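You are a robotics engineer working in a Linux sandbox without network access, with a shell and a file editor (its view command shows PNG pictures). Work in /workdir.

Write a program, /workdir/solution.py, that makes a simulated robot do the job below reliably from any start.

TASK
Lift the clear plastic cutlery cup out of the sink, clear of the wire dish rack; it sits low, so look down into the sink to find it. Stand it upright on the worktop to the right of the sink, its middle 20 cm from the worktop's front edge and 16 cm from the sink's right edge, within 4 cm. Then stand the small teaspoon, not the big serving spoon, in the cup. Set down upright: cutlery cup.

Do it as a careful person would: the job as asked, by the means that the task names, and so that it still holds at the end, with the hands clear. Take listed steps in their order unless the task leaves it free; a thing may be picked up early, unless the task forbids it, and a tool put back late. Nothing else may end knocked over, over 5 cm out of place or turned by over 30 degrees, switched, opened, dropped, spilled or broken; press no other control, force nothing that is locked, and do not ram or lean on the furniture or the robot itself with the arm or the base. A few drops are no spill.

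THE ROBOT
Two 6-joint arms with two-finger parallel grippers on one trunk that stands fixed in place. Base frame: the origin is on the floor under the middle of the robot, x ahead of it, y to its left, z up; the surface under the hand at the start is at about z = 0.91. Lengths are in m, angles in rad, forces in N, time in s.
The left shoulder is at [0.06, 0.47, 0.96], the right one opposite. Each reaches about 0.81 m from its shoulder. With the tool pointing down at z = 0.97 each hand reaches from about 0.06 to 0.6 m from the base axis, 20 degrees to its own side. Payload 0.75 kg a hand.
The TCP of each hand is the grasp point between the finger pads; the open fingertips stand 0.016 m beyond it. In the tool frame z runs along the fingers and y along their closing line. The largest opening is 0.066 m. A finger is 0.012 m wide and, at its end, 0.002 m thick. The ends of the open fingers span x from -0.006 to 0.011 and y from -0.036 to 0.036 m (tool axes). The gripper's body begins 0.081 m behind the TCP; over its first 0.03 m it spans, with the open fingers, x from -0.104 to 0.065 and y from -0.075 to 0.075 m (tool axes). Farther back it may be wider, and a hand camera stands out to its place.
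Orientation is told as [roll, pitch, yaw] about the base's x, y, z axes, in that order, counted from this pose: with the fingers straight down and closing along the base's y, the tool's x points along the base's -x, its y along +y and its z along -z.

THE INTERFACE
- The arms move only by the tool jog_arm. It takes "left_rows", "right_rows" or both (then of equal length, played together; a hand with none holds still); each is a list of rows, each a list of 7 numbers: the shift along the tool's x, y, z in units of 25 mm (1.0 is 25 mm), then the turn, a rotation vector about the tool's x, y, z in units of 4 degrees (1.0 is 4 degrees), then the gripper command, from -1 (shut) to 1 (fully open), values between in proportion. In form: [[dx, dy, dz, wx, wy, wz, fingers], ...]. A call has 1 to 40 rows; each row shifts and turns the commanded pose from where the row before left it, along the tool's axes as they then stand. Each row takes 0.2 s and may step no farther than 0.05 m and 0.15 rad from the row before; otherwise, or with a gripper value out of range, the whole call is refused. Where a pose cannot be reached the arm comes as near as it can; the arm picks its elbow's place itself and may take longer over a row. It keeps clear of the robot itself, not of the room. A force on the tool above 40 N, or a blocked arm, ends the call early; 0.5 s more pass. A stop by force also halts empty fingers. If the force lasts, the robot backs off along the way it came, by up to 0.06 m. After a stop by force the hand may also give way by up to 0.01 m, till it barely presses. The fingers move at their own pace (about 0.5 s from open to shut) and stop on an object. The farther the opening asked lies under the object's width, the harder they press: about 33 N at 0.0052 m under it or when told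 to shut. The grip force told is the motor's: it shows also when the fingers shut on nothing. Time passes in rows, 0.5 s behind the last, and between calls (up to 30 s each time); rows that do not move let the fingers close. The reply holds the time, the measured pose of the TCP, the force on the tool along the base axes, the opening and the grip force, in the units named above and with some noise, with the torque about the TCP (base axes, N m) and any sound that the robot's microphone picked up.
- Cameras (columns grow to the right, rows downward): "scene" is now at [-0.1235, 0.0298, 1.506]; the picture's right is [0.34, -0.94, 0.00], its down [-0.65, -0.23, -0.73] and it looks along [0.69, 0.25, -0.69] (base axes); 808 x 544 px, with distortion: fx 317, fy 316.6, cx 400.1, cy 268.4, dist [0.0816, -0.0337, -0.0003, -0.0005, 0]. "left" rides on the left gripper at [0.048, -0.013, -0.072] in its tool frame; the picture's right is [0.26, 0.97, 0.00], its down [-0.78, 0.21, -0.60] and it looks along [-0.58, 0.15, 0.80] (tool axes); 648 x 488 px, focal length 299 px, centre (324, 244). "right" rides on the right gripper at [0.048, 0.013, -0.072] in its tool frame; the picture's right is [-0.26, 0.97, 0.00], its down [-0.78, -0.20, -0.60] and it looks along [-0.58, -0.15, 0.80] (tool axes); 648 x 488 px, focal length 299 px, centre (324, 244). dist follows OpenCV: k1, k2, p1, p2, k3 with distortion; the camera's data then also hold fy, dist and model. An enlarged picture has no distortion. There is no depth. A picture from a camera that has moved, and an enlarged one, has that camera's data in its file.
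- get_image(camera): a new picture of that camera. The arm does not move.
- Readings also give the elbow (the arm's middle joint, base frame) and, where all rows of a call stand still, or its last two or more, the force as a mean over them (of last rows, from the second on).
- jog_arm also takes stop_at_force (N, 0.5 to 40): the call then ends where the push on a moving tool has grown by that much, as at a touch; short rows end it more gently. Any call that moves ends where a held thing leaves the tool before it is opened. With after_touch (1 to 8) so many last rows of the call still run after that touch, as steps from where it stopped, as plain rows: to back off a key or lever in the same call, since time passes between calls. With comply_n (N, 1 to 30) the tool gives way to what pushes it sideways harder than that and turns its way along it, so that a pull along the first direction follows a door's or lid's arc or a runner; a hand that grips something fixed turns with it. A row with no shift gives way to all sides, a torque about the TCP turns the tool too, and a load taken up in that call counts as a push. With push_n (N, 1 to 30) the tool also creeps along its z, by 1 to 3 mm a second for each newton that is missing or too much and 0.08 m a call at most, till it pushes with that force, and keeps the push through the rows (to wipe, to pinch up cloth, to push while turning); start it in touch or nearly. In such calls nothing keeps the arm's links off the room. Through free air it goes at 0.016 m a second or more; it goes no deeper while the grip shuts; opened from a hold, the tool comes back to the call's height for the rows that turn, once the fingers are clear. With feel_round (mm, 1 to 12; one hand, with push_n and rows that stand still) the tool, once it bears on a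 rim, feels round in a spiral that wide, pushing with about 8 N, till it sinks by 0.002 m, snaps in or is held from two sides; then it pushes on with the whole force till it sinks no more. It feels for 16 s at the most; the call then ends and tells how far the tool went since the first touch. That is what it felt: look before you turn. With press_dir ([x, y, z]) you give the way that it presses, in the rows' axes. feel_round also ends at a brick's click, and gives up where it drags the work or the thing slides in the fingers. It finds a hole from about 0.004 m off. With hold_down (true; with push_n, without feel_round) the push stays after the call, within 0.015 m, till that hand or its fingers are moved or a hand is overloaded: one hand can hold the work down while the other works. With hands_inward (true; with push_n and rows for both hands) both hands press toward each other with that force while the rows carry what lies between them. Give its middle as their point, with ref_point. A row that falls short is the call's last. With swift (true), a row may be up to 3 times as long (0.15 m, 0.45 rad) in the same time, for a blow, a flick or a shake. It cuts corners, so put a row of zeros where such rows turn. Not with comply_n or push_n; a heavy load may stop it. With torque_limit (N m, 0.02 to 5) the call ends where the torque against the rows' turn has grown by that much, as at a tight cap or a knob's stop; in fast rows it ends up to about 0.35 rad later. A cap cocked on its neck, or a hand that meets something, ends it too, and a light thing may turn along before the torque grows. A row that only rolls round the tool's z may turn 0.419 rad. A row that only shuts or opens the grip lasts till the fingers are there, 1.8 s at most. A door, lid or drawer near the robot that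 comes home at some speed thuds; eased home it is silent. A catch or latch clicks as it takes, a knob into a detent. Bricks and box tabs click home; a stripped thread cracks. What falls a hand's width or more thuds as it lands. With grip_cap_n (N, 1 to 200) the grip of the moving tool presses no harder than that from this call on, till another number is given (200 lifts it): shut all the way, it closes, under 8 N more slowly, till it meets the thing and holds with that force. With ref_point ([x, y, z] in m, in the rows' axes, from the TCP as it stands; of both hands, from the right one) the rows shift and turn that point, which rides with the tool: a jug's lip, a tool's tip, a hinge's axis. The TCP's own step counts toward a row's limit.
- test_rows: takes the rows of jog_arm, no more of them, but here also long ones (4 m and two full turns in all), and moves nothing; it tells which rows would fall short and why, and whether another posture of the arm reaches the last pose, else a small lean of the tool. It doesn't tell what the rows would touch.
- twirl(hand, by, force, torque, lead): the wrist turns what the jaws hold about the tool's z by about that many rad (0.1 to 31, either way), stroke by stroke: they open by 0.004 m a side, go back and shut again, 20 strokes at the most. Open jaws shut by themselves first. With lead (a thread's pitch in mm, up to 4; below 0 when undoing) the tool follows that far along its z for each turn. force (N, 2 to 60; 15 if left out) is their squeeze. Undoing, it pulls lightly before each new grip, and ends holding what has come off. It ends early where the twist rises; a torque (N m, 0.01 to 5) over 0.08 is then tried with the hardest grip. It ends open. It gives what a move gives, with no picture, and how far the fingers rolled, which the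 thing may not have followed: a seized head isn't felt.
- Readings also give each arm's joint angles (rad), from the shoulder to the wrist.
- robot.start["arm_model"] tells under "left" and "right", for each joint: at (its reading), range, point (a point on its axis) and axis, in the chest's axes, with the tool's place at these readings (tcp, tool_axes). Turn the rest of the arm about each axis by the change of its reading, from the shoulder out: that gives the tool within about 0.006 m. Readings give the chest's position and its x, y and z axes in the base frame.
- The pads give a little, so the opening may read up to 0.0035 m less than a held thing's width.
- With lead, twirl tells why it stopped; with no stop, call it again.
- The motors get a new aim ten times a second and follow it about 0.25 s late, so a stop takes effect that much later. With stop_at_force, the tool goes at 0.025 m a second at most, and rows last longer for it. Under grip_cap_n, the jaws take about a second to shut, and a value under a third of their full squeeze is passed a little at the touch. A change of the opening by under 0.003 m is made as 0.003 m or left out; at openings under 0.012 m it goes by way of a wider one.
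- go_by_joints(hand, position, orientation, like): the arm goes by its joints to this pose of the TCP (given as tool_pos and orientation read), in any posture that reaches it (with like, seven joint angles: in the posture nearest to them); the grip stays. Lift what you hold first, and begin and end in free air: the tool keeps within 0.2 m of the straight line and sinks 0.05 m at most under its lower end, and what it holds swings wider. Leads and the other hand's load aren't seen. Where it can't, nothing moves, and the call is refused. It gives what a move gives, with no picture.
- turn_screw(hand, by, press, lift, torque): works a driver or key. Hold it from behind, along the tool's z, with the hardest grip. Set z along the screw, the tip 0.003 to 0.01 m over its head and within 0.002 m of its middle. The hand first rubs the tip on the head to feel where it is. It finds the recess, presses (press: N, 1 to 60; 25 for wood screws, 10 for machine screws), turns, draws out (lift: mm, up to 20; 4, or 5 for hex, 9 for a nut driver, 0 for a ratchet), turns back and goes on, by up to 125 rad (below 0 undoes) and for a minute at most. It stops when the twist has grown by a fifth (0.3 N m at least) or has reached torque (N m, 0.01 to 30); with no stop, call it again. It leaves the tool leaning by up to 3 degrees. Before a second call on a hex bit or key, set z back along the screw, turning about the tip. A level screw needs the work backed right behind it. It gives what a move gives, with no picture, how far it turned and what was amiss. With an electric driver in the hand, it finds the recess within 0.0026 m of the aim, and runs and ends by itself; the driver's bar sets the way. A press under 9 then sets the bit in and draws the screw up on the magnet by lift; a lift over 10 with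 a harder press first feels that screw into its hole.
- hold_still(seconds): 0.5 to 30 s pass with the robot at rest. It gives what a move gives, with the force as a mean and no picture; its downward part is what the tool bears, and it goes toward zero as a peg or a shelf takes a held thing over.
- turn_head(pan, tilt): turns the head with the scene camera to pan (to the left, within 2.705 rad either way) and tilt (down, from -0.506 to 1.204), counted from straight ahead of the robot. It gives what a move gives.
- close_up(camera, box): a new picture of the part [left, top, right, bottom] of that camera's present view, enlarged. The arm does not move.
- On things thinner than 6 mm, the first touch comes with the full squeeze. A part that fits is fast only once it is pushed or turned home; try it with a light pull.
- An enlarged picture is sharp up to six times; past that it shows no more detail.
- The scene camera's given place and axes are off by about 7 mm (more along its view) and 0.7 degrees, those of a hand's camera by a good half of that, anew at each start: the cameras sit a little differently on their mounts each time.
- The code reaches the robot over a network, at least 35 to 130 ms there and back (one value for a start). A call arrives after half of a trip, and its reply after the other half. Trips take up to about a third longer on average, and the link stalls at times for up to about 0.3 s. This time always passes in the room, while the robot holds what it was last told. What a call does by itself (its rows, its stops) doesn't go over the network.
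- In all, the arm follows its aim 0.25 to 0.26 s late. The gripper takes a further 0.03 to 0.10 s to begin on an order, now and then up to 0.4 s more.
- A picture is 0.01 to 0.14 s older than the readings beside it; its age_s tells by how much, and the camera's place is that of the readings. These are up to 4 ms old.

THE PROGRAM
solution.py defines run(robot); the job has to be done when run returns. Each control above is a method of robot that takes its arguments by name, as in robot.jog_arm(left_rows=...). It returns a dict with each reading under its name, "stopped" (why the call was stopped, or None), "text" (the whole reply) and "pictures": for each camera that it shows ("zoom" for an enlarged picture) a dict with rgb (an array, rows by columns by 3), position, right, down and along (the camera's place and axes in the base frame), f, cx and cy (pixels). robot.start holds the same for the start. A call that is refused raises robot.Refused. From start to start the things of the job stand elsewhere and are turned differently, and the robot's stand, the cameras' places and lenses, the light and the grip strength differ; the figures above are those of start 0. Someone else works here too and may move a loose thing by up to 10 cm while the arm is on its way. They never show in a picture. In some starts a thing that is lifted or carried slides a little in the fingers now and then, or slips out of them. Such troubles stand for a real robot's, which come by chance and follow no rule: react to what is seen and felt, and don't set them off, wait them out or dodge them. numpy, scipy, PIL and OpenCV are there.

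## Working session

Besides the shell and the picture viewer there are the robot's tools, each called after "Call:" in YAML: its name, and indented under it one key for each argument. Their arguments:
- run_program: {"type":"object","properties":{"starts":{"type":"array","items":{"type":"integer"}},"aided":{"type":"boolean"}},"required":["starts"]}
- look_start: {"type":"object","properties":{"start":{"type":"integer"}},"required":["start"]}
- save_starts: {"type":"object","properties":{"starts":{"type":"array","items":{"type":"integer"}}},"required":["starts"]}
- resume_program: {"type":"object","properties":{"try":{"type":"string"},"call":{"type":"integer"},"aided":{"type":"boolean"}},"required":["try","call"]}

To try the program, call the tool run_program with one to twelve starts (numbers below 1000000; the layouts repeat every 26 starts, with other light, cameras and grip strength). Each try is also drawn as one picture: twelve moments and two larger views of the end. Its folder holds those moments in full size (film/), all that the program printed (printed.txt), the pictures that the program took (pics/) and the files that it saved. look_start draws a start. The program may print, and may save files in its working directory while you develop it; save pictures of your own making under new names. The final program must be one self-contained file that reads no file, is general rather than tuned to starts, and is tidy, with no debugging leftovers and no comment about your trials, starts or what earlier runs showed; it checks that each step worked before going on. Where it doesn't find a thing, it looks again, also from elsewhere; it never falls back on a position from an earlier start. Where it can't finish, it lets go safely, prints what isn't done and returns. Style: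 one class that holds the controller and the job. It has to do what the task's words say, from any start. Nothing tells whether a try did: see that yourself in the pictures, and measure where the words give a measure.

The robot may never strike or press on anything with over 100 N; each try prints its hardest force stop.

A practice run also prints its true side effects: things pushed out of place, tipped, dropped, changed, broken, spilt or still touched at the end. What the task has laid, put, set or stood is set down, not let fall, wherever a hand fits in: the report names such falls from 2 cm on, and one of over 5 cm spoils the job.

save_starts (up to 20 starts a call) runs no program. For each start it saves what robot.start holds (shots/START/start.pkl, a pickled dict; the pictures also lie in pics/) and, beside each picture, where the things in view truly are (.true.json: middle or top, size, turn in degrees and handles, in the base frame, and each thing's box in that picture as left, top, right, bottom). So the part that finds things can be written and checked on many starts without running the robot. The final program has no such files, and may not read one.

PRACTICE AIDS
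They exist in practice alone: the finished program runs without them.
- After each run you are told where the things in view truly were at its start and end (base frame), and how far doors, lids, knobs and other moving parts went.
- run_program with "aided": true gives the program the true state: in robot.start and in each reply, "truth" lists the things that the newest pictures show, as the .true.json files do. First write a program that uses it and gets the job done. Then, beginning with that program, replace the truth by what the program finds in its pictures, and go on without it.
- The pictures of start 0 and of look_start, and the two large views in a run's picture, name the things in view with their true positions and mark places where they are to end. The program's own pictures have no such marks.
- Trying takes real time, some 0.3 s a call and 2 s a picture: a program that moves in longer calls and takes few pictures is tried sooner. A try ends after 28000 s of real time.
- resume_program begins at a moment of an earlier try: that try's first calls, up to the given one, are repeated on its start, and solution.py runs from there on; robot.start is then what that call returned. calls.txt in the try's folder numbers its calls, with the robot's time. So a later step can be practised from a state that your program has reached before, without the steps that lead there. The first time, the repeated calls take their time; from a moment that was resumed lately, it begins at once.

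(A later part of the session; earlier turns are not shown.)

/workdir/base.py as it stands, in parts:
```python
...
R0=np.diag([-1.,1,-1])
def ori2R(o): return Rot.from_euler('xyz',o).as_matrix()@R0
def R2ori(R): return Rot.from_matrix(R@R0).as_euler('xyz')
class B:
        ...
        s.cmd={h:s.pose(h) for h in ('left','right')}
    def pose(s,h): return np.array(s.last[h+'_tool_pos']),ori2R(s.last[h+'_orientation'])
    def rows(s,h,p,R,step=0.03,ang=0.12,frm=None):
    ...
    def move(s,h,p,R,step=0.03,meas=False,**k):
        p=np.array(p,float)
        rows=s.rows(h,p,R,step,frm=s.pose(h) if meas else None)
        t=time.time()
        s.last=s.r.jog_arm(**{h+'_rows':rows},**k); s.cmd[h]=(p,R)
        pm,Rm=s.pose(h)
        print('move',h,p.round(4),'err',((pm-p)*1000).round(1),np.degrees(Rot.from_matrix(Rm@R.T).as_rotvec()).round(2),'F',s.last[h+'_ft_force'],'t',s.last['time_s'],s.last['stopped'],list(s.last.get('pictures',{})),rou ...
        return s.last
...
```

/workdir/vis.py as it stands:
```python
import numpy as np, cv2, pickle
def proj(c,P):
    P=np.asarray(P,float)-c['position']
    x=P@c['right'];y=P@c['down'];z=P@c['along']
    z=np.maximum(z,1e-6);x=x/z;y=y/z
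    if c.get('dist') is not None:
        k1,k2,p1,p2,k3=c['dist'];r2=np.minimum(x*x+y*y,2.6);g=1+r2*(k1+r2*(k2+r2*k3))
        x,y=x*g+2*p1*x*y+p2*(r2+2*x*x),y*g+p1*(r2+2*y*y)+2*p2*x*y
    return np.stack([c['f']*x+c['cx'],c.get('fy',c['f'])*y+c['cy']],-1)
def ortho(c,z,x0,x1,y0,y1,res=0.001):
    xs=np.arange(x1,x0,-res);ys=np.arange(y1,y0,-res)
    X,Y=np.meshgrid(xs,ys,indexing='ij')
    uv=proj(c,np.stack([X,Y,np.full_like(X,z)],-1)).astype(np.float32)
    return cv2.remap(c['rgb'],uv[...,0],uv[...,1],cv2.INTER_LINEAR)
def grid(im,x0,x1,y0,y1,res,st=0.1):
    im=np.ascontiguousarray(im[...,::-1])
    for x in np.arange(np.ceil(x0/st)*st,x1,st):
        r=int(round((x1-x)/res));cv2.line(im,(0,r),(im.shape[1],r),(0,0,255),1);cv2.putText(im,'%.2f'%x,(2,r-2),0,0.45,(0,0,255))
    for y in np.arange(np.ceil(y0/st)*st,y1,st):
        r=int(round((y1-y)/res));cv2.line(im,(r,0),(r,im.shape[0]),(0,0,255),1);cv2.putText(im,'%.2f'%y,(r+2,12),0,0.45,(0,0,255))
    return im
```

```bash
cd /workdir; cat > ba.py <<'E'
import numpy as np, cv2, pickle, sys
from scipy.spatial.transform import Rotation as Rot
from scipy.optimize import least_squares
from scipy.sparse import lil_matrix
from vis import *
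from base import ori2R
def camR(c): 
    M=np.array([c['right'],c['down'],c['along']]).T
    return Rot.from_matrix(M).as_matrix()
runs=sys.argv[1:]
V=[]
for r in runs:
    for last,cn,rep in pickle.load(open(r+'/log.pkl','rb')):
        c=dict(rep['pictures'][cn]); c['name']=cn; c['last']=last; c['run']=r; V.append(c)
sift=cv2.SIFT_create(4000,contrastThreshold=0.01)
for c in V:
    g=cv2.cvtColor(c['rgb'],cv2.COLOR_RGB2GRAY)
    g2=cv2.resize(g,None,fx=2,fy=2,interpolation=cv2.INTER_CUBIC)
    k,d=sift.detectAndCompute(g2,None); uv=(np.array([p.pt for p in k])-0.25+0.5)/2-0.5
    K=np.array([[c['f'],0,c['cx']-.5],[0,c.get('fy',c['f']),c['cy']-.5],[0,0,1]])
    c['n']=cv2.undistortPoints(uv[:,None],K,c.get('dist'))[:,0]; c['d']=np.sqrt(d/d.sum(1,keepdims=True)).astype(np.float32); c['R']=camR(c)
bf=cv2.BFMatcher()
par={}
def find(a):
    while par.setdefault(a,a)!=a: a=par[a]
    return a
for i,a in enumerate(V):
    for j in range(i):
        b=V[j]
        S=a['d']@b['d'].T; o=np.argpartition(-S,1,axis=1)[:,:2]; s=np.take_along_axis(S,o,1); dd=np.sqrt(np.maximum(2-2*s,0))
        ok=np.nonzero((dd[:,0]<0.75*dd[:,1])&(S.argmax(0)[o[:,0]]==np.arange(len(S))))[0]
        pa=a['n'][ok];pb=b['n'][o[ok,0]]
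        mv=np.linalg.norm(pa-pb,axis=1)>0.03; ok=ok[mv];pa=pa[mv];pb=pb[mv]
        if len(ok)<15: continue
        E,m=cv2.findEssentialMat(pa,pb,np.eye(3),cv2.USAC_MAGSAC,0.999,0.003)
        if m is None or m.sum()<15: continue
        for q in ok[m[:,0]>0]: par[find((i,q))]=find((j,o[q,0]))
tr={}
for a in list(par): tr.setdefault(find(a),[]).append(a)
tracks=[t for t in tr.values() if len({i for i,_ in t})==len(t) and len(t)>=3]
def tri(t,Rs,ps):
    A=np.zeros((3,3));bb=np.zeros(3)
    for i,q in t:
        d=Rs[i]@np.r_[V[i]['n'][q],1];d/=np.linalg.norm(d);M=np.eye(3)-np.outer(d,d);A+=M;bb+=M@ps[i]
    return np.linalg.solve(A,bb),np.linalg.eigvalsh(A)[0]
Rs=np.array([c['R'] for c in V]);ps=np.array([c['position'] for c in V]);R_0=Rs.copy();p_0=ps.copy()
n=len(V)
for it,thr in enumerate([0.15,0.03,0.008,0.005]):
    P=[];ob=[]
    for t in tracks:
        X,e=tri(t,Rs,ps)
        if e<0.01 or not(0.5<X[2]<1.3): continue
        r=[]
        for i,q in t:
            y=Rs[i].T@(X-ps[i]); r.append(np.linalg.norm(y[:2]/y[2]-V[i]['n'][q]) if y[2]>0.05 else 9)
        if max(r)>thr: continue
        for i,q in t: ob.append((i,len(P),*V[i]['n'][q]))
        P.append(X)
    P=np.array(P);ob=np.array(ob);ci=ob[:,0].astype(int);pi=ob[:,1].astype(int)
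    import scipy.sparse as sp, scipy.sparse.linalg as spl
    for k in range(12):
        D=P[pi]-ps[ci];y=np.einsum('nji,nj->ni',Rs[ci],D);r=(y[:,:2]/y[:,2:]-ob[:,2:])*300
        w=1/np.sqrt(1+(r**2).sum(1)/(1 if it else 25))/0.4
        Jy=np.zeros((len(y),2,3));Jy[:,0,0]=Jy[:,1,1]=1/y[:,2];Jy[:,:,2]=-y[:,:2]/y[:,2:]**2;Jy*=300*w[:,None,None]
        JX=Jy@Rs[ci].transpose(0,2,1);Jw=np.cross(JX,D[:,None,:])
        J=np.concatenate([Jw,-JX,JX],2)
        cols=np.concatenate([ci[:,None]*6+np.arange(6),n*6+pi[:,None]*3+np.arange(3)],1)
        A=sp.csr_matrix((J.ravel(),(np.repeat(np.arange(2*len(y)),9),np.repeat(cols[:,None],2,1).ravel())),shape=(2*len(y),6*n+3*len(P)))
        sg=np.array([[0.012 if c['name'] in('scene','zoom') else 0.07]*3+[0.01]*3 for c in V]).ravel()
        r0=np.concatenate([Rot.from_matrix(Rs@R_0.transpose(0,2,1)).as_rotvec(),ps-p_0],1).ravel()
        H=A.T@A+sp.diags(np.r_[1/sg**2,np.full(3*len(P),1.)]);g=A.T@(r*w[:,None]).ravel();g[:6*n]+=r0/sg**2
        dx=-spl.spsolve(H.tocsc(),g);dc=dx[:6*n].reshape(n,6)
        Rs=Rot.from_rotvec(dc[:,:3]).as_matrix()@Rs;ps=ps+dc[:,3:];P=P+dx[6*n:].reshape(-1,3)
    print(len(P),len(ob),np.median(np.linalg.norm(r,axis=1)))
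pickle.dump((V,Rs,ps,P,ob),open('ba.pkl','wb'))
m=(abs(P[:,2]-0.91)<0.03)&(P[:,1]<0.05)&(P[:,0]>0.28)|((abs(P[:,2]-0.91)<0.03)&(P[:,0]<0.35)&(P[:,0]>0.27))
Q=P[m]
for _ in range(5):
    co=np.linalg.lstsq(np.c_[Q[:,:2]-[0.45,0],np.ones(len(Q))],Q[:,2],rcond=None)[0];e=Q[:,2]-np.c_[Q[:,:2]-[0.45,0],np.ones(len(Q))]@co;Q=Q[abs(e)<2.5*e.std()]
print('plane',co,len(Q),e.std())
for i,c in enumerate(V):
    s=''
    if c['name'] in('left','right'):
        h=c['name'];tp=np.array(c['last'][h+'_tool_pos']);dR=Rs[i]@R_0[i].T
        s=((ps[i]+dR@(tp-p_0[i])-tp)*1000).round(1); Rt=ori2R(c['last'][h+'_orientation']); s=(s,np.degrees(Rt.T@Rot.from_matrix(dR).as_rotvec()).round(1))
    print(i,c['name'],(ci==i).sum(),((ps[i]-p_0[i])*1000).round(1),np.degrees(Rot.from_matrix(Rs[i]@R_0[i].T).as_rotvec()).round(1),*s)
E
time python3 ba.py runs/004_start0 runs/004_start13
```

```text
1640 7444 0.19878735610373732
1565 7130 0.15940850959701797
1476 6659 0.14936142912545033
1406 6227 0.1384109726220862
plane [-0.00496499  0.00380037  0.9131568 ] 714 0.0003012094585586375
0 left 129 [ 2.3  1.4 -0.9] [ 2.  -2.3  0.2] [5.2 4.1 1.6] [-2.  -2.3 -0.2]
1 left 124 [-1.7 -2.  -4.5] [ 1.8 -2.2  0.6] [ 1.6  1.  -3.3] [-2.2 -1.5 -1.4]
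2 left 112 [ 0.2 -1.2 -2.1] [ 2.3 -2.1 -0.7] [ 3.   1.7 -1.4] [-3.2  0.2  0.1]
3 left 144 [-2.1  0.4 -6.2] [ 2.4 -2.  -0.3] [ 1.   3.9 -5.2] [-2.8 -1.1 -0.9]
4 left 100 [-1.5 -0.3 -4.7] [ 2.1 -2.1 -1.1] [ 1.6  2.4 -3.9] [-3.2 -0.  -0.1]
5 left 70 [-1.8 -2.5 -1. ] [ 1.4 -2.  -1.7] [ 0.1 -0.9 -1.4] [-2.3  1.4  1.3]
6 left 89 [-2.4 -3.6 -0.5] [ 2.1 -1.6 -1.7] [-2.7 -1.7 -2.5] [-1.1  2.1  2. ]
7 left 69 [-5.2 -3.5 -0.2] [ 2.4 -1.1 -1.8] [-7.1 -2.4 -3.4] [0.1 2.4 2. ]
8 left 57 [-6.1 -3.9 -0.4] [ 2.3 -1.  -1.9] [-8.4 -3.2 -3.6] [0.5 2.4 2.1]
9 left 45 [-2.9 -3.7 -0.2] [ 2.1 -1.6 -1.6] [-2.3 -0.8 -2.1] [-0.7  2.5  1.6]
10 left 44 [ 0.5  3.1 -3.7] [ 2.  -1.8 -2. ] [ 3.   4.  -1.9] [-2.4 -1.4  2. ]
11 left 141 [ 1.3  0.3 -2.2] [ 2.4 -2.1 -0.9] [ 3.9  2.6 -0.9] [-3.1 -0.7  0.8]
12 left 92 [ 2.9 -4.5 -0.2] [ 1.5 -2.6 -0.2] [ 5.8 -3.   1.6] [-2.8 -1.1  0.6]
13 left 40 [ 2.8 -7.9  1.7] [ 0.9 -2.8  0.1] [ 5.4 -7.   3.8] [-2.5 -1.1  0.8]
14 left 154 [ 2.1  1.1 -1.4] [ 2.  -2.3  0.1] [5.  3.8 1.1] [-2.  -2.3 -0.2]
15 scene 16 [ 0.1 -1.1 10.3] [-0.1 -0.3  0.5]
16 zoom 163 [-7.7 -6.  19.8] [ 0.  -0.1  0.5]
17 right 298 [ 0.6 -2.7  4. ] [1.1 0.6 0. ] [-0.1 -1.4  3.3] [-1.1  0.6 -0. ]
18 right 355 [ 0.2 -3.5  3.4] [ 1.2  0.7 -0. ] [-0.6 -2.   3.3] [-1.4 -0.2  0.1]
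19 right 263 [-1.1 -1.1  4.5] [ 0.8  0.6 -0.1] [-2.   0.1  4.1] [-0.8  0.6 -0.2]
20 right 125 [ 1.2 -3.6  1.4] [ 1.3  0.9 -0.2] [ 0.4 -2.1  2.2] [-0.9 -1.3  0.2]
21 right 291 [-0.5 -0.7  2.6] [ 1.1  0.6 -0.2] [-1.3  0.5  2. ] [-1.2  0.4  0.2]
22 right 100 [1.9 1.5 2.8] [ 0.7  0.8 -0.2] [0.7 2.2 1.8] [0.4 1.  0.2]
23 right 183 [ 1.  -0.4  3.1] [ 1.4  1.  -0.1] [0.3 0.5 3. ] [-1.5 -0.3  0.9]
24 right 46 [4.4 1.4 3.8] [ 1.6  1.1 -0. ] [4.8 0.8 3.8] [-0.7 -0.4  1.8]
25 right 327 [ 0.6 -2.8  3.9] [1.1 0.6 0. ] [-0.1 -1.4  3.1] [-1.1  0.6 -0. ]
26 left 139 [ 9.   1.6 -4.5] [ 4.3 -1.8  0.3] [11.2  7.2 -1.8] [-4.3 -1.8 -0.3]
27 left 136 [ 3.4 -4.  -8.1] [ 4.2 -1.6  0.9] [ 5.7  2.7 -6.9] [-4.  -0.1 -2.3]
28 left 113 [ 4.  -1.6 -4. ] [ 4.6 -1.3 -1. ] [ 5.7  4.4 -4.3] [-4.3  2.4  0.1]
29 left 144 [ 2.2 -1.4 -8.5] [ 4.7 -1.2 -0.5] [ 4.1  5.5 -7.4] [-4.6  0.6 -1.5]
30 left 121 [ 2.6 -1.9 -5.9] [ 4.5 -1.4 -1.3] [ 4.7  4.4 -5.5] [-4.4  2.2 -0.3]
31 left 80 [ 1.2 -5.  -1.9] [ 4.1 -1.3 -2.1] [ 1.9  0.5 -4. ] [-1.6  4.2  1.7]
32 left 81 [-2.1 -5.6 -2.7] [ 3.8 -0.6 -2.9] [-4.8 -2.  -6.8] [0.2 3.9 2.9]
33 left 66 [-5.9 -9.8 -0.8] [ 3.7  0.1 -3.8] [-11.3  -8.1  -6. ] [2.3 3.8 3. ]
34 left 50 [ -6.6 -11.1  -0.4] [ 3.5  0.1 -4.2] [-12.8 -10.2  -5.5] [2.8 3.5 3.1]
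35 left 50 [-2.6 -4.9 -2.4] [ 4.2 -0.7 -2.2] [-3.4  0.9 -6. ] [0.8 4.3 2.1]
36 left 29 [ 5.3  1.2 -6.1] [ 4.5 -0.9 -2.8] [ 6.7  4.7 -4.9] [-4.7 -0.1  2.7]
37 left 131 [ 6.7 -1.2 -4.5] [ 4.7 -1.2 -1.2] [ 8.1  3.9 -4.3] [-4.7  1.3  1.1]
38 left 87 [ 9.2 -6.  -2.9] [ 4.  -2.4 -0.2] [11.8 -1.5 -2.4] [-4.6  0.7  0.9]
39 left 29 [ 9.2 -9.3 -0.6] [ 3.4 -2.9  0.1] [11.9 -6.  -0.4] [-4.2  0.8  1.4]
40 left 117 [ 9.   1.6 -4.8] [ 4.3 -1.8  0.3] [11.2  7.3 -2.1] [-4.3 -1.8 -0.3]
41 scene 4 [0.  4.7 3.2] [-0.1 -0.1  0.5]
42 zoom 147 [-7.1 -3.9 17. ] [0.1 0.3 0.6]
43 right 130 [ 1.9 11.4 -0.5] [-2.9 -4.6 -3.2] [6.7 5.1 4.3] [ 2.9 -4.7  3.2]
44 right 242 [-4.4 11.   0.4] [-2.2 -4.7 -2.6] [2.2 6.1 3.7] [ 4.7 -2.2  2.6]
45 right 216 [-3.  13.3 -5.1] [-4.7 -4.7 -2.1] [ 3.1  5.6 -1.8] [ 3.7 -4.7  3.6]
46 right 78 [-7.2  7.4  3.3] [-2.3 -4.2 -1.5] [-0.7  4.1  2.5] [4.2 2.2 1.6]
47 right 183 [-2.7 12.1 -2.5] [-2.5 -4.9 -1.2] [3.1 7.9 2.2] [ 3.4 -4.3  1.3]
48 right 21 [4.  8.1 1.9] [-1.9 -5.5 -1.6] [8.3 5.5 5.9] [-3.5 -4.4  2.2]
49 right 89 [-7.3 13.6  2.4] [-0.2 -3.3 -1.3] [-4.  12.   5.9] [ 2.7 -2.2  0. ]
50 right 26 [-10.   14.4   5.7] [ 1.  -0.9  3.1] [-13.1  17.7   7.6] [-2.9 -1.3 -1. ]
51 right 141 [ 1.9 11.3 -0.5] [-2.8 -4.7 -3.3] [6.7 5.  4.4] [ 2.8 -4.7  3.2]
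real	3m0.088s
user	5m6.695s
sys	0m13.508s
```

```bash
cd /workdir; cat > fitk.py <<'E'
import numpy as np,pickle
from scipy.spatial.transform import Rotation as Rot
from scipy.optimize import least_squares
from base import ori2R
V,Rs,ps,P,ob=pickle.load(open('ba.pkl','rb'))
np.set_printoptions(suppress=True,linewidth=200)
J=[0,1,3,4,5,6]
def fk(m,q):
    R=np.eye(3);t=np.zeros(3);ax=[];pt=[]
    for k,j in enumerate(J):
        a=np.array(m['axis'][j]);a/=np.linalg.norm(a);p=np.array(m['point'][j])+[0,0,.96]
        ax.append(R@a);pt.append(R@p+t)
        Q=Rot.from_rotvec(a*(q[k]-m['at'][j])).as_matrix()
        t=R@(p-Q@p)+t;R=R@Q
    return R@(np.array(m['tcp'])+[0,0,.96])+t,R@Rot.from_matrix(np.array(m['tool_axes']).T).as_matrix(),np.array(ax),np.array(pt)
def gtorque(p,ax,pt):
    cs=[(pt[1]+pt[2])/2,(pt[2]+pt[4])/2,(pt[4]*0.55+p*0.45)];ms=[0.8,0.85,0.75];first=[1,2,5]
    tau=np.zeros(6)
    for c,m,f in zip(cs,ms,first):
        for j in range(f+1): tau[j]+=ax[j]@np.cross(c-pt[j],[0,0,-9.81*m])
    return tau
for run,s in (('runs/004_start0',0),('runs/004_start13',13)):
  st=pickle.load(open(f'shots/{s}/start.pkl','rb'))
  for h in ('left','right'):
    m=st['arm_model'][h]
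    I=[i for i,c in enumerate(V) if c['name']==h and c['run']==run]
    D=[]
    for i in I:
        l=V[i]['last'];q=np.array(l[h+'_joint angles'])[J];p,R,ax,pt=fk(m,q)
        D.append((q,p,R,ax,pt,V[i]['position']-p,gtorque(p,ax,pt)))
    print(run,h,'fk err',max(np.linalg.norm(d[1]-V[i]['last'][h+'_tool_pos']) for d,i in zip(D,I)).round(4), np.mean([d[2].T@d[5] for d in D],0).round(4),np.std([d[2].T@d[5] for d in D],0).round(4))
    for mode in (0,1,2):
        def res(x):
            out=[]
            for i,d in zip(I,D):
                dq=x[:6]+(x[12:18]*d[6] if mode else 0)
                p,R,_,_=fk(m,d[0]+dq);dR=R@d[2].T
                pc=p+dR@d[5]+R@x[9:12];Rc=Rot.from_rotvec(R@x[6:9]).as_matrix()@dR@V[i]['R']
                if mode==2:
                    G=Rot.from_rotvec(x[18:21]).as_matrix();pc=G@(pc-d[4][1])+d[4][1]+x[21:24];Rc=G@Rc
                out+=[(pc-ps[i])/0.002,Rot.from_matrix(Rc@Rs[i].T).as_rotvec()/0.003]
            return np.concatenate(out+[x[:6]/0.05,x[6:9]/0.007,x[9:12]/0.004,x[12:18]/0.02,x[18:21]/0.01,x[21:]/0.005])
        r=least_squares(res,np.zeros(24));e=r.fun[:6*len(I)].reshape(-1,6)
        print('  mode',mode,'rms mm',(e[:,:3].std()*2).round(2),'deg',np.degrees(e[:,3:].std()*0.003).round(2),'dq',np.degrees(r.x[:6]).round(2),'mount',np.degrees(r.x[6:9]).round(2),(r.x[9:12]*1e3).round(1),'k',np.degrees(r.x[12:18]).round(2),np.degrees(r.x[18:21]).round(2),(r.x[21:]*1e3).round(1))
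    print(np.c_[e[:,:3]*2,np.degrees(e[:,3:]*.003),[d[6] for d in D]].round(1))
E
python3 fitk.py
```

```text
runs/004_start0 left fk err 0.0006 [ 0.0484 -0.0129 -0.0735] [0.0005 0.0002 0.0002]
  mode 0 rms mm 1.59 deg 0.11 dq [ 0.69 -0.66  0.75 -2.88 -0.54  0.26] mount [-0.14 -0.09  0.01] [-3.8 -1.4  3.2] k [0. 0. 0. 0. 0. 0.] [0. 0. 0.] [0. 0. 0.]
  mode 1 rms mm 1.4 deg 0.11 dq [ 0.66 -1.09  1.38 -2.79 -0.46  0.24] mount [-0.22 -0.11  0.01] [-3.9 -1.4  3.5] k [-0.    0.06 -0.21  0.68 -0.   -0.  ] [0. 0. 0.] [0. 0. 0.]
  mode 2 rms mm 0.74 deg 0.07 dq [ 0.3   0.09 -0.49 -3.11 -0.58 -0.08] mount [-0.23 -0.21  0.  ] [-4.   1.   3.8] k [-0.    0.02 -0.    0.28 -0.13  0.  ] [ 0.06  0.57 -0.01] [-8.3 -1.6  6.2]
[[ 0.7 -0.7 -0.7 -0.  -0.  -0.   0.   5.5  3.4 -0.   0.   0. ]
 [ 0.8  0.1 -0.7  0.1  0.  -0.   0.   7.8  3.1 -0.1 -0.2  0. ]
 [ 0.5  0.3  0.2 -0.1 -0.  -0.1  0.   6.5  3.3  0.  -0.1  0. ]
 [-0.  -0.6  0.5 -0.  -0.  -0.   0.   8.2  3.2 -0.1 -0.3  0. ]
 [ 0.1 -0.4  0.9 -0.   0.  -0.   0.   8.1  3.1  0.  -0.2  0. ]
 [ 0.2 -1.2  0.3  0.3 -0.   0.1  0.   7.8  3.2  0.1 -0.1  0. ]
 [-0.3  0.1 -0.2  0.  -0.   0.1  0.   7.4  3.1 -0.1  0.  -0. ]
 [ 0.   0.1 -0.6  0.   0.   0.   0.   7.1  2.9 -0.3 -0.1 -0. ]
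 [-0.2  0.1 -0.6 -0.   0.  -0.1  0.   7.4  2.8 -0.3 -0.1 -0. ]
 [-0.5 -0.   0.  -0.1 -0.1  0.2  0.   7.8  3.2 -0.  -0.   0. ]
 [-0.7 -1.7  0.8 -0.  -0.   0.   0.   7.1  2.9 -0.  -0.   0. ]
 [ 0.2 -0.3  0.2 -0.1  0.1 -0.1  0.   6.8  3.4 -0.  -0.   0. ]
 [-0.1  1.6 -0.1 -0.  -0.  -0.   0.   6.7  3.5  0.   0.1 -0. ]
 [-0.2  3.1 -0.6  0.1 -0.  -0.   0.   7.4  3.6  0.   0.2 -0. ]
 [ 0.8 -0.3 -0.4 -0.  -0.  -0.   0.   5.7  3.4 -0.  -0.   0. ]]
runs/004_start0 right fk err 0.0006 [ 0.0487  0.0133 -0.0718] [0.0003 0.0003 0.0003]
  mode 0 rms mm 2.14 deg 0.16 dq [ 0.01  0.05 -0.43  1.3   0.29  0.14] mount [-0.13 -0.25  0.03] [-0.3 -3.3 -0.4] k [0. 0. 0. 0. 0. 0.] [0. 0. 0.] [0. 0. 0.]
  mode 1 rms mm 1.93 deg 0.15 dq [-0.09  0.45 -1.16  1.28  0.36  0.06] mount [-0.17 -0.23  0.03] [-0.1 -2.7 -0.3] k [-0.   -0.07  0.21  0.84 -0.98  0.01] [0. 0. 0.] [0. 0. 0.]
  mode 2 rms mm 0.47 deg 0.04 dq [ 0.51 -0.19 -0.32  0.75  0.31  0.63] mount [ 0.01 -0.28  0.02] [2.3 0.2 3.1] k [ 0.    0.04 -0.05  0.06  0.03  0.  ] [0.42 0.49 0.02] [ 4.8 -4.7  3.6]
[[ 0.1  0.6 -0.5 -0.   0.  -0.   0.   5.5  3.4 -0.   0.   0. ]
 [ 0.1  0.5 -0.3 -0.   0.  -0.   0.   6.1  3.5 -0.   0.   0. ]
 [ 0.4  0.1 -0.2 -0.   0.   0.   0.   6.9  3.3 -0.2 -0.2 -0. ]
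 [ 0.1  0.8  0.4  0.   0.1  0.   0.   6.7  3.4 -0.  -0.   0. ]
 [-0.1  0.3  0.7 -0.   0.  -0.   0.   6.7  3.4 -0.  -0.  -0. ]
 [-0.9 -0.5  0.2  0.1 -0.1  0.   0.   6.7  3.4  0.1 -0.   0. ]
 [-0.5 -0.7 -0.3 -0.  -0.   0.   0.   6.7  3.8  0.   0.3  0. ]
 [-0.1 -0.9 -0.1  0.  -0.1 -0.1  0.   4.8  3.9  0.   0.6  0. ]
 [ 0.   0.7 -0.4 -0.   0.  -0.   0.   5.5  3.4 -0.   0.   0. ]]
runs/004_start13 left fk err 0.0008 [ 0.0483 -0.0127 -0.0735] [0.0004 0.0002 0.0002]
  mode 0 rms mm 1.4 deg 0.16 dq [ 0.89  0.31 -0.23 -4.43  1.25  0.35] mount [-0.12  0.17  0.02] [-8.5 -1.3  3.3] k [0. 0. 0. 0. 0. 0.] [0. 0. 0.] [0. 0. 0.]
  mode 1 rms mm 1.41 deg 0.15 dq [ 0.88  0.04  0.04 -4.33  1.3   0.34] mount [-0.2   0.12  0.02] [-8.6 -1.2  3.5] k [ 0.    0.04 -0.09  1.   -0.05  0.  ] [0. 0. 0.] [0. 0. 0.]
  mode 2 rms mm 0.72 deg 0.11 dq [ 0.43 -0.23 -0.21 -4.54  1.11 -0.06] mount [-0.22 -0.05  0.02] [-7.1  0.1  6.9] k [ 0.    0.05 -0.01  0.87  0.    0.  ] [ 0.19  0.54 -0.02] [-2.9 -5.1  6.6]
[[ 0.4 -0.6 -0.5  0.  -0.   0.   0.   5.6  3.4 -0.  -0.   0. ]
 [ 0.9  0.2 -0.1  0.1 -0.  -0.2  0.   7.8  3.1 -0.1 -0.2  0. ]
 [ 0.6 -1.1  0.7 -0.   0.   0.   0.   6.5  3.3  0.  -0.1  0. ]
 [ 0.1 -0.2  0.3  0.  -0.  -0.1  0.   8.2  3.2 -0.1 -0.3  0. ]
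 [-0.1 -0.4  0.6 -0.1  0.  -0.1  0.   8.1  3.1  0.  -0.2  0. ]
 [-0.4 -0.5  0.2 -0.  -0.1  0.1  0.   7.7  3.2  0.1 -0.1  0. ]
 [ 0.3 -1.   0.3  0.4  0.   0.1  0.   7.4  3.1 -0.1  0.  -0. ]
 [-0.1  0.9 -1.1 -0.1 -0.  -0.   0.   7.1  2.9 -0.3 -0.1  0. ]
 [-0.8  1.1 -1.4 -0.2 -0.   0.1  0.   7.4  2.7 -0.3 -0.2  0. ]
 [-0.3 -0.9  0.5  0.1  0.1  0.2  0.   7.8  3.3 -0.  -0.   0. ]
 [-0.2  0.3  0.7 -0.4  0.1 -0.1  0.   7.1  2.9 -0.  -0.   0. ]
 [-0.4 -0.1  0.3 -0.1 -0.  -0.   0.   6.8  3.4 -0.  -0.   0. ]
 [-0.1  1.5 -0.  -0.1 -0.1  0.   0.   6.7  3.6  0.   0.1 -0. ]
 [ 0.2  2.2 -1.2  0.  -0.1  0.1  0.   7.3  3.7  0.   0.2 -0. ]
 [ 0.4 -0.7 -0.3  0.  -0.  -0.   0.   5.6  3.4 -0.  -0.   0. ]]
runs/004_start13 right fk err 0.0008 [ 0.0481  0.0132 -0.0719] [0.0004 0.0004 0.0003]
  mode 0 rms mm 1.24 deg 0.11 dq [ 2.43  0.29 -0.59 -5.15 -0.63  4.74] mount [-0.19 -0.37  0.07] [-1.5  2.1 -1.2] k [0. 0. 0. 0. 0. 0.] [0. 0. 0.] [0. 0. 0.]
  mode 1 rms mm 1.17 deg 0.1 dq [ 2.38  0.3  -0.88 -5.17 -0.59  4.7 ] mount [-0.22 -0.35  0.07] [-1.4  2.4 -1.2] k [ 0.   -0.    0.08  0.91 -0.37  0.  ] [0. 0. 0.] [0. 0. 0.]
  mode 2 rms mm 0.75 deg 0.08 dq [ 2.54 -0.09 -0.3  -5.14 -0.79  4.94] mount [-0.15 -0.37  0.07] [-0.1  3.5  0.7] k [-0.    0.03 -0.04  0.5  -0.03 -0.  ] [-0.14  0.13  0.1 ] [ 3.  -2.5  3.3]
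[[ 0.  -0.2 -0.6  0.1  0.1 -0.   0.   5.5  3.4 -0.   0.   0. ]
 [ 0.6 -0.  -0.4 -0.  -0.  -0.   0.   6.1  3.5 -0.   0.   0. ]
 [ 0.3 -0.7 -0.4  0.  -0.   0.   0.   7.   3.3 -0.2 -0.2 -0. ]
 [ 0.6  0.4  0.3 -0.1 -0.2 -0.   0.   6.7  3.4 -0.  -0.   0. ]
 [ 0.6 -0.5  0.9  0.1  0.1 -0.   0.   6.7  3.4 -0.  -0.  -0. ]
 [-0.7  1.1  0.1 -0.2 -0.   0.1  0.   6.8  3.4  0.1 -0.  -0. ]
 [ 0.3 -1.2  0.2  0.   0.1 -0.   0.   6.7  3.8  0.   0.3  0. ]
 [-2.2  1.7 -0.   0.  -0.1 -0.1  0.   4.9  3.9  0.   0.6  0. ]
 [ 0.  -0.1 -0.6  0.1  0.1 -0.   0.   5.5  3.4 -0.   0.   0. ]]
```

```bash
cd /workdir; cat > kin.py <<'E'
import numpy as np,pickle
from scipy.spatial.transform import Rotation as Rot
from base import ori2R,R0
np.set_printoptions(suppress=True,linewidth=200)
J=[0,1,3,4,5,6]
def fk(m,q):
    R=np.eye(3);t=np.zeros(3);ax=[];pt=[]
    for k,j in enumerate(J):
        a=np.array(m['axis'][j]);a/=np.linalg.norm(a);p=np.array(m['point'][j])+[0,0,.96]
        ax.append(R@a);pt.append(R@p+t)
        Q=Rot.from_rotvec(a*(q[k]-m['at'][j])).as_matrix()
        t=R@(p-Q@p)+t;R=R@Q
    return R@(np.array(m['tcp'])+[0,0,.96])+t,R@Rot.from_matrix(np.array(m['tool_axes']).T).as_matrix(),np.array(ax),np.array(pt)
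def ik(m,p,R,q):
    q=np.array(q,float)
    for _ in range(30):
        pp,RR,ax,pt=fk(m,q);e=np.r_[p-pp,Rot.from_matrix(R@RR.T).as_rotvec()]
        Jm=np.r_[np.cross(ax,pp-pt).T,ax.T];q+=np.linalg.solve(Jm.T@Jm+1e-7*np.eye(6),Jm.T@e)
        if abs(e).max()<1e-6:break
    return q
def gtorque(p,ax,pt):
    cs=[(pt[1]+pt[2])/2,(pt[2]+pt[4])/2,(pt[4]*0.55+p*0.45)];ms=[0.8,0.85,0.75];first=[1,2,5]
    tau=np.zeros(6)
    for c,m,f in zip(cs,ms,first):
        for j in range(f+1): tau[j]+=ax[j]@np.cross(c-pt[j],[0,0,-9.81*m])
    return tau
E
python3 - <<'E'
from kin import *
st=pickle.load(open('shots/0/start.pkl','rb'))
for h in ('left','right'):
    p,R,ax,pt=fk(st['arm_model'][h],np.zeros(6)); print(h,p.round(4),'\n',R.round(3),'\n',ax.round(3),'\n',pt.round(4))
E
cat > e3.py <<'E'
def lean(az,tilt,flip=False):
    R=Rot.from_euler('z',az).as_matrix()@Rot.from_euler('y',-tilt).as_matrix()@R0
    return R@np.diag([-1.,-1,1]) if flip else R
def run(robot):
    b=B(robot); d=np.radians; rng=np.random.default_rng(int(robot.start['left_tool_pos'][0]*1e4)); out=[]
    robot.go_by_joints(hand='right',position=[0.3,-0.40,1.12],orientation=[0,0,0],like=robot.start['right_joint angles'])
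    h='left';m=robot.start['arm_model'][h]
    for p,az,t in [([0.40,0.25,1.05],-30,0),([0.5,0.15,1.05],-60,35),([0.35,0.35,1.15],0,-20),([0.45,0.0,1.1],-50,70)]:
        R=lean(d(az),d(t))
        r=b.last=robot.go_by_joints(hand=h,position=p,orientation=[float(x) for x in R2ori(R)],like=b.last[h+'_joint angles']); print(r['text'][:300] if az==-30 else '',r['time_s'],np.array(r[h+'_tool_pos'])-p)
        b.cmd[h]=(np.array(p),R); q0=ik(m,np.array(p),R,np.array(r[h+'_joint angles'])[J]); out.append((q0,r))
        s=rng.choice([-1,1],6); off=np.zeros(6)
        for k in range(16):
            if k in (3,10): s=-s
            off=off+s*d(0.7); pc,Rc,_,_=fk(m,q0+off)
            b.last=robot.jog_arm(left_rows=b.rows(h,pc,Rc)); b.cmd[h]=(pc,Rc); out.append((q0+off,b.last))
        b.last=robot.hold_still(seconds=2); out.append((q0+off,b.last))
    pickle.dump((m,out),open('log.pkl','wb'))
E
cat base.py > solution.py; grep -v "^from base" kin.py >> solution.py; cat e3.py >> solution.py
```

```text
left [0.1194 0.47   1.7598] 
 [[ 1.     0.001 -0.001]
 [-0.001  1.     0.   ]
 [ 0.001 -0.     1.   ]] 
 [[ 0.  0. -1.]
 [ 0.  1.  0.]
 [ 0.  1.  0.]
 [-0.  0. -1.]
 [ 0.  1. -0.]
 [-0. -0. -1.]] 
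 [[0.06   0.47   0.912 ]
 [0.06   0.47   0.96  ]
 [0.1195 0.47   1.26  ]
 [0.1196 0.47   1.46  ]
 [0.1195 0.47   1.56  ]
 [0.1195 0.4701 1.6648]]
right [ 0.1192 -0.47    1.7597] 
 [[ 1.    -0.001 -0.001]
 [ 0.001  1.     0.   ]
 [ 0.001 -0.     1.   ]] 
 [[ 0.  0.  1.]
 [ 0.  1.  0.]
 [ 0.  1.  0.]
 [-0. -0.  1.]
 [ 0.  1. -0.]
 [-0.  0.  1.]] 
 [[ 0.06   -0.47    0.9119]
 [ 0.06   -0.47    0.96  ]
 [ 0.1195 -0.47    1.26  ]
 [ 0.1195 -0.47    1.46  ]
 [ 0.1195 -0.47    1.56  ]
 [ 0.1194 -0.4699  1.6648]]
```

Call:
run_program:
  starts: [0,7]
  aided: true

```text
start 0: the program ran to its end; ended at 69 s after 73 calls; force stops 0; side effects: none; picture: runs/005_start0/film.png
truly, at the start (base frame, m): cutlery cup middle [0.468, 0.162, 0.709], turned -95.0 degrees; teaspoon middle [0.361, -0.143, 0.917], turned -171.0 degrees; dishwasher power button middle [0.292, -0.205, 0.771], slid to -0.0 (shut 0.0, open 0.002); dishwasher program dial middle [0.283, -0.265, 0.777], turned to 0.0 degrees (shut 0.0, open 240.0); green mug middle [0.601, -0.246, 0.955], turned -120.0 degrees
truly, at the end (base frame, m): cutlery cup middle [0.468, 0.162, 0.709], turned -95.0 degrees; right worktop top [0.58, -0.63, 0.91], turned -90.0 degrees; teaspoon middle [0.361, -0.143, 0.917], turned -171.0 degrees; green mug middle [0.601, -0.246, 0.955], turned -120.0 degrees; dishwasher program dial middle [0.283, -0.265, 0.777], turned to 0.0 degrees (shut 0.0, open 240.0); plastic lid middle [0.75, -0.1, 0.915], turned -90.0 degrees; dishwasher start button middle [0.292, -0.545, 0.771], slid to -0.0 (shut 0.0, open 0.002); dishwasher power button middle [0.292, -0.205, 0.771], slid to -0.0 (shut 0.0, open 0.002); cream bowl middle [0.64, -0.41, 0.932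], turned -90.0 degrees
truly, parts that move: dishwasher power button slides from 0 (shut) to 2 (open) mm: -0 at the start, -0 to -0 on the way, -0 at the end; dishwasher program dial turns from 0 (shut) to 240 (open) degrees: 0 at the start, 0 to 0 on the way, 0 at the end; dishwasher start button slides from 0 (shut) to 2 (open) mm: -0 at the start, -0 to -0 on the way, -0 at the end; disposer button slides from 0 (shut) to 5 (open) mm: -0 at the start, -0 to -0 on the way, -0 at the end; tap spout turns from 0 (shut) to 60 (open) degrees: 0 at the start, 0 to 0 on the way, 0 at the end
time_s: 3.1
left_tool_pos: [0.3991, 0.2488, 1.0498]
left_orientation: [-0.002, 0.007, -0.522]
left_ft_force: [1.6, -2.3, 7.8]
left_moment: [0.13, 0.3, -0.01]
left_opening: 0.0659
left_gripper_force: 0.0
left_joint angles: [0.578, 0.161, 0.0, 1.4, 0.002, 1.59, 0.056]
left_elbow: [0.1491, 0.4122, 1.24 3.1 [-0.0009 -0.0012 -0.0002]
 19.2 [-0.0037  0.0012 -0.009 ]
 36.1 [ 0.0053 -0.0028 -0.0144]
 53.8 [ 0.0018  0.001  -0.0033]

start 7: the program ran to its end; ended at 70 s after 73 calls; force stops 0; side effects: none; picture: runs/005_start7/film.png
truly, at the start (base frame, m): cutlery cup middle [0.568, 0.262, 0.709], turned -95.0 degrees; right worktop top [0.68, -0.53, 0.91], turned -90.0 degrees; teaspoon middle [0.527, -0.232, 0.917], turned -122.0 degrees; dishwasher power button middle [0.392, -0.105, 0.771], slid to -0.0 (shut 0.0, open 0.002); dishwasher program dial middle [0.383, -0.165, 0.777], turned to 0.0 degrees (shut 0.0, open 240.0)
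truly, at the end (base frame, m): cutlery cup middle [0.568, 0.262, 0.709], turned -95.0 degrees; right worktop top [0.68, -0.53, 0.91], turned -90.0 degrees; teaspoon middle [0.527, -0.232, 0.917], turned -122.0 degrees; green mug middle [0.701, -0.146, 0.955], turned -120.0 degrees; dishwasher power button middle [0.392, -0.105, 0.771], slid to -0.0 (shut 0.0, open 0.002); dishwasher start button middle [0.392, -0.445, 0.771], slid to -0.0 (shut 0.0, open 0.002); dishwasher program dial middle [0.383, -0.165, 0.777], turned to 0.0 degrees (shut 0.0, open 240.0); plastic lid middle [0.85, 0.0, 0.915], turned -90.0 degrees
truly, parts that move: dishwasher power button slides from 0 (shut) to 2 (open) mm: -0 at the start, -0 to -0 on the way, -0 at the end; dishwasher program dial turns from 0 (shut) to 240 (open) degrees: 0 at the start, 0 to 0 on the way, 0 at the end; dishwasher start button slides from 0 (shut) to 2 (open) mm: -0 at the start, -0 to -0 on the way, -0 at the end
time_s: 3.2
left_tool_pos: [0.3994, 0.2491, 1.0493]
left_orientation: [0.0, 0.009, -0.517]
left_ft_force: [1.9, -2.1, 7.6]
left_moment: [0.11, 0.33, 0.0]
left_opening: 0.0659
left_gripper_force: 0.0
left_joint angles: [0.578, 0.161, 0.0, 1.403, 0.0, 1.588, 0.059]
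left_elbow: [0.1488, 0.412, 1.2471]
 3.2 [-0.0006 -0.0009 -0.0007]
 19.6 [-0.0034  0.0013 -0.0095]
 37.1 [ 0.0052 -0.0027 -0.0137]
 55.3 [ 0.0014  0.001  -0.0042]
```

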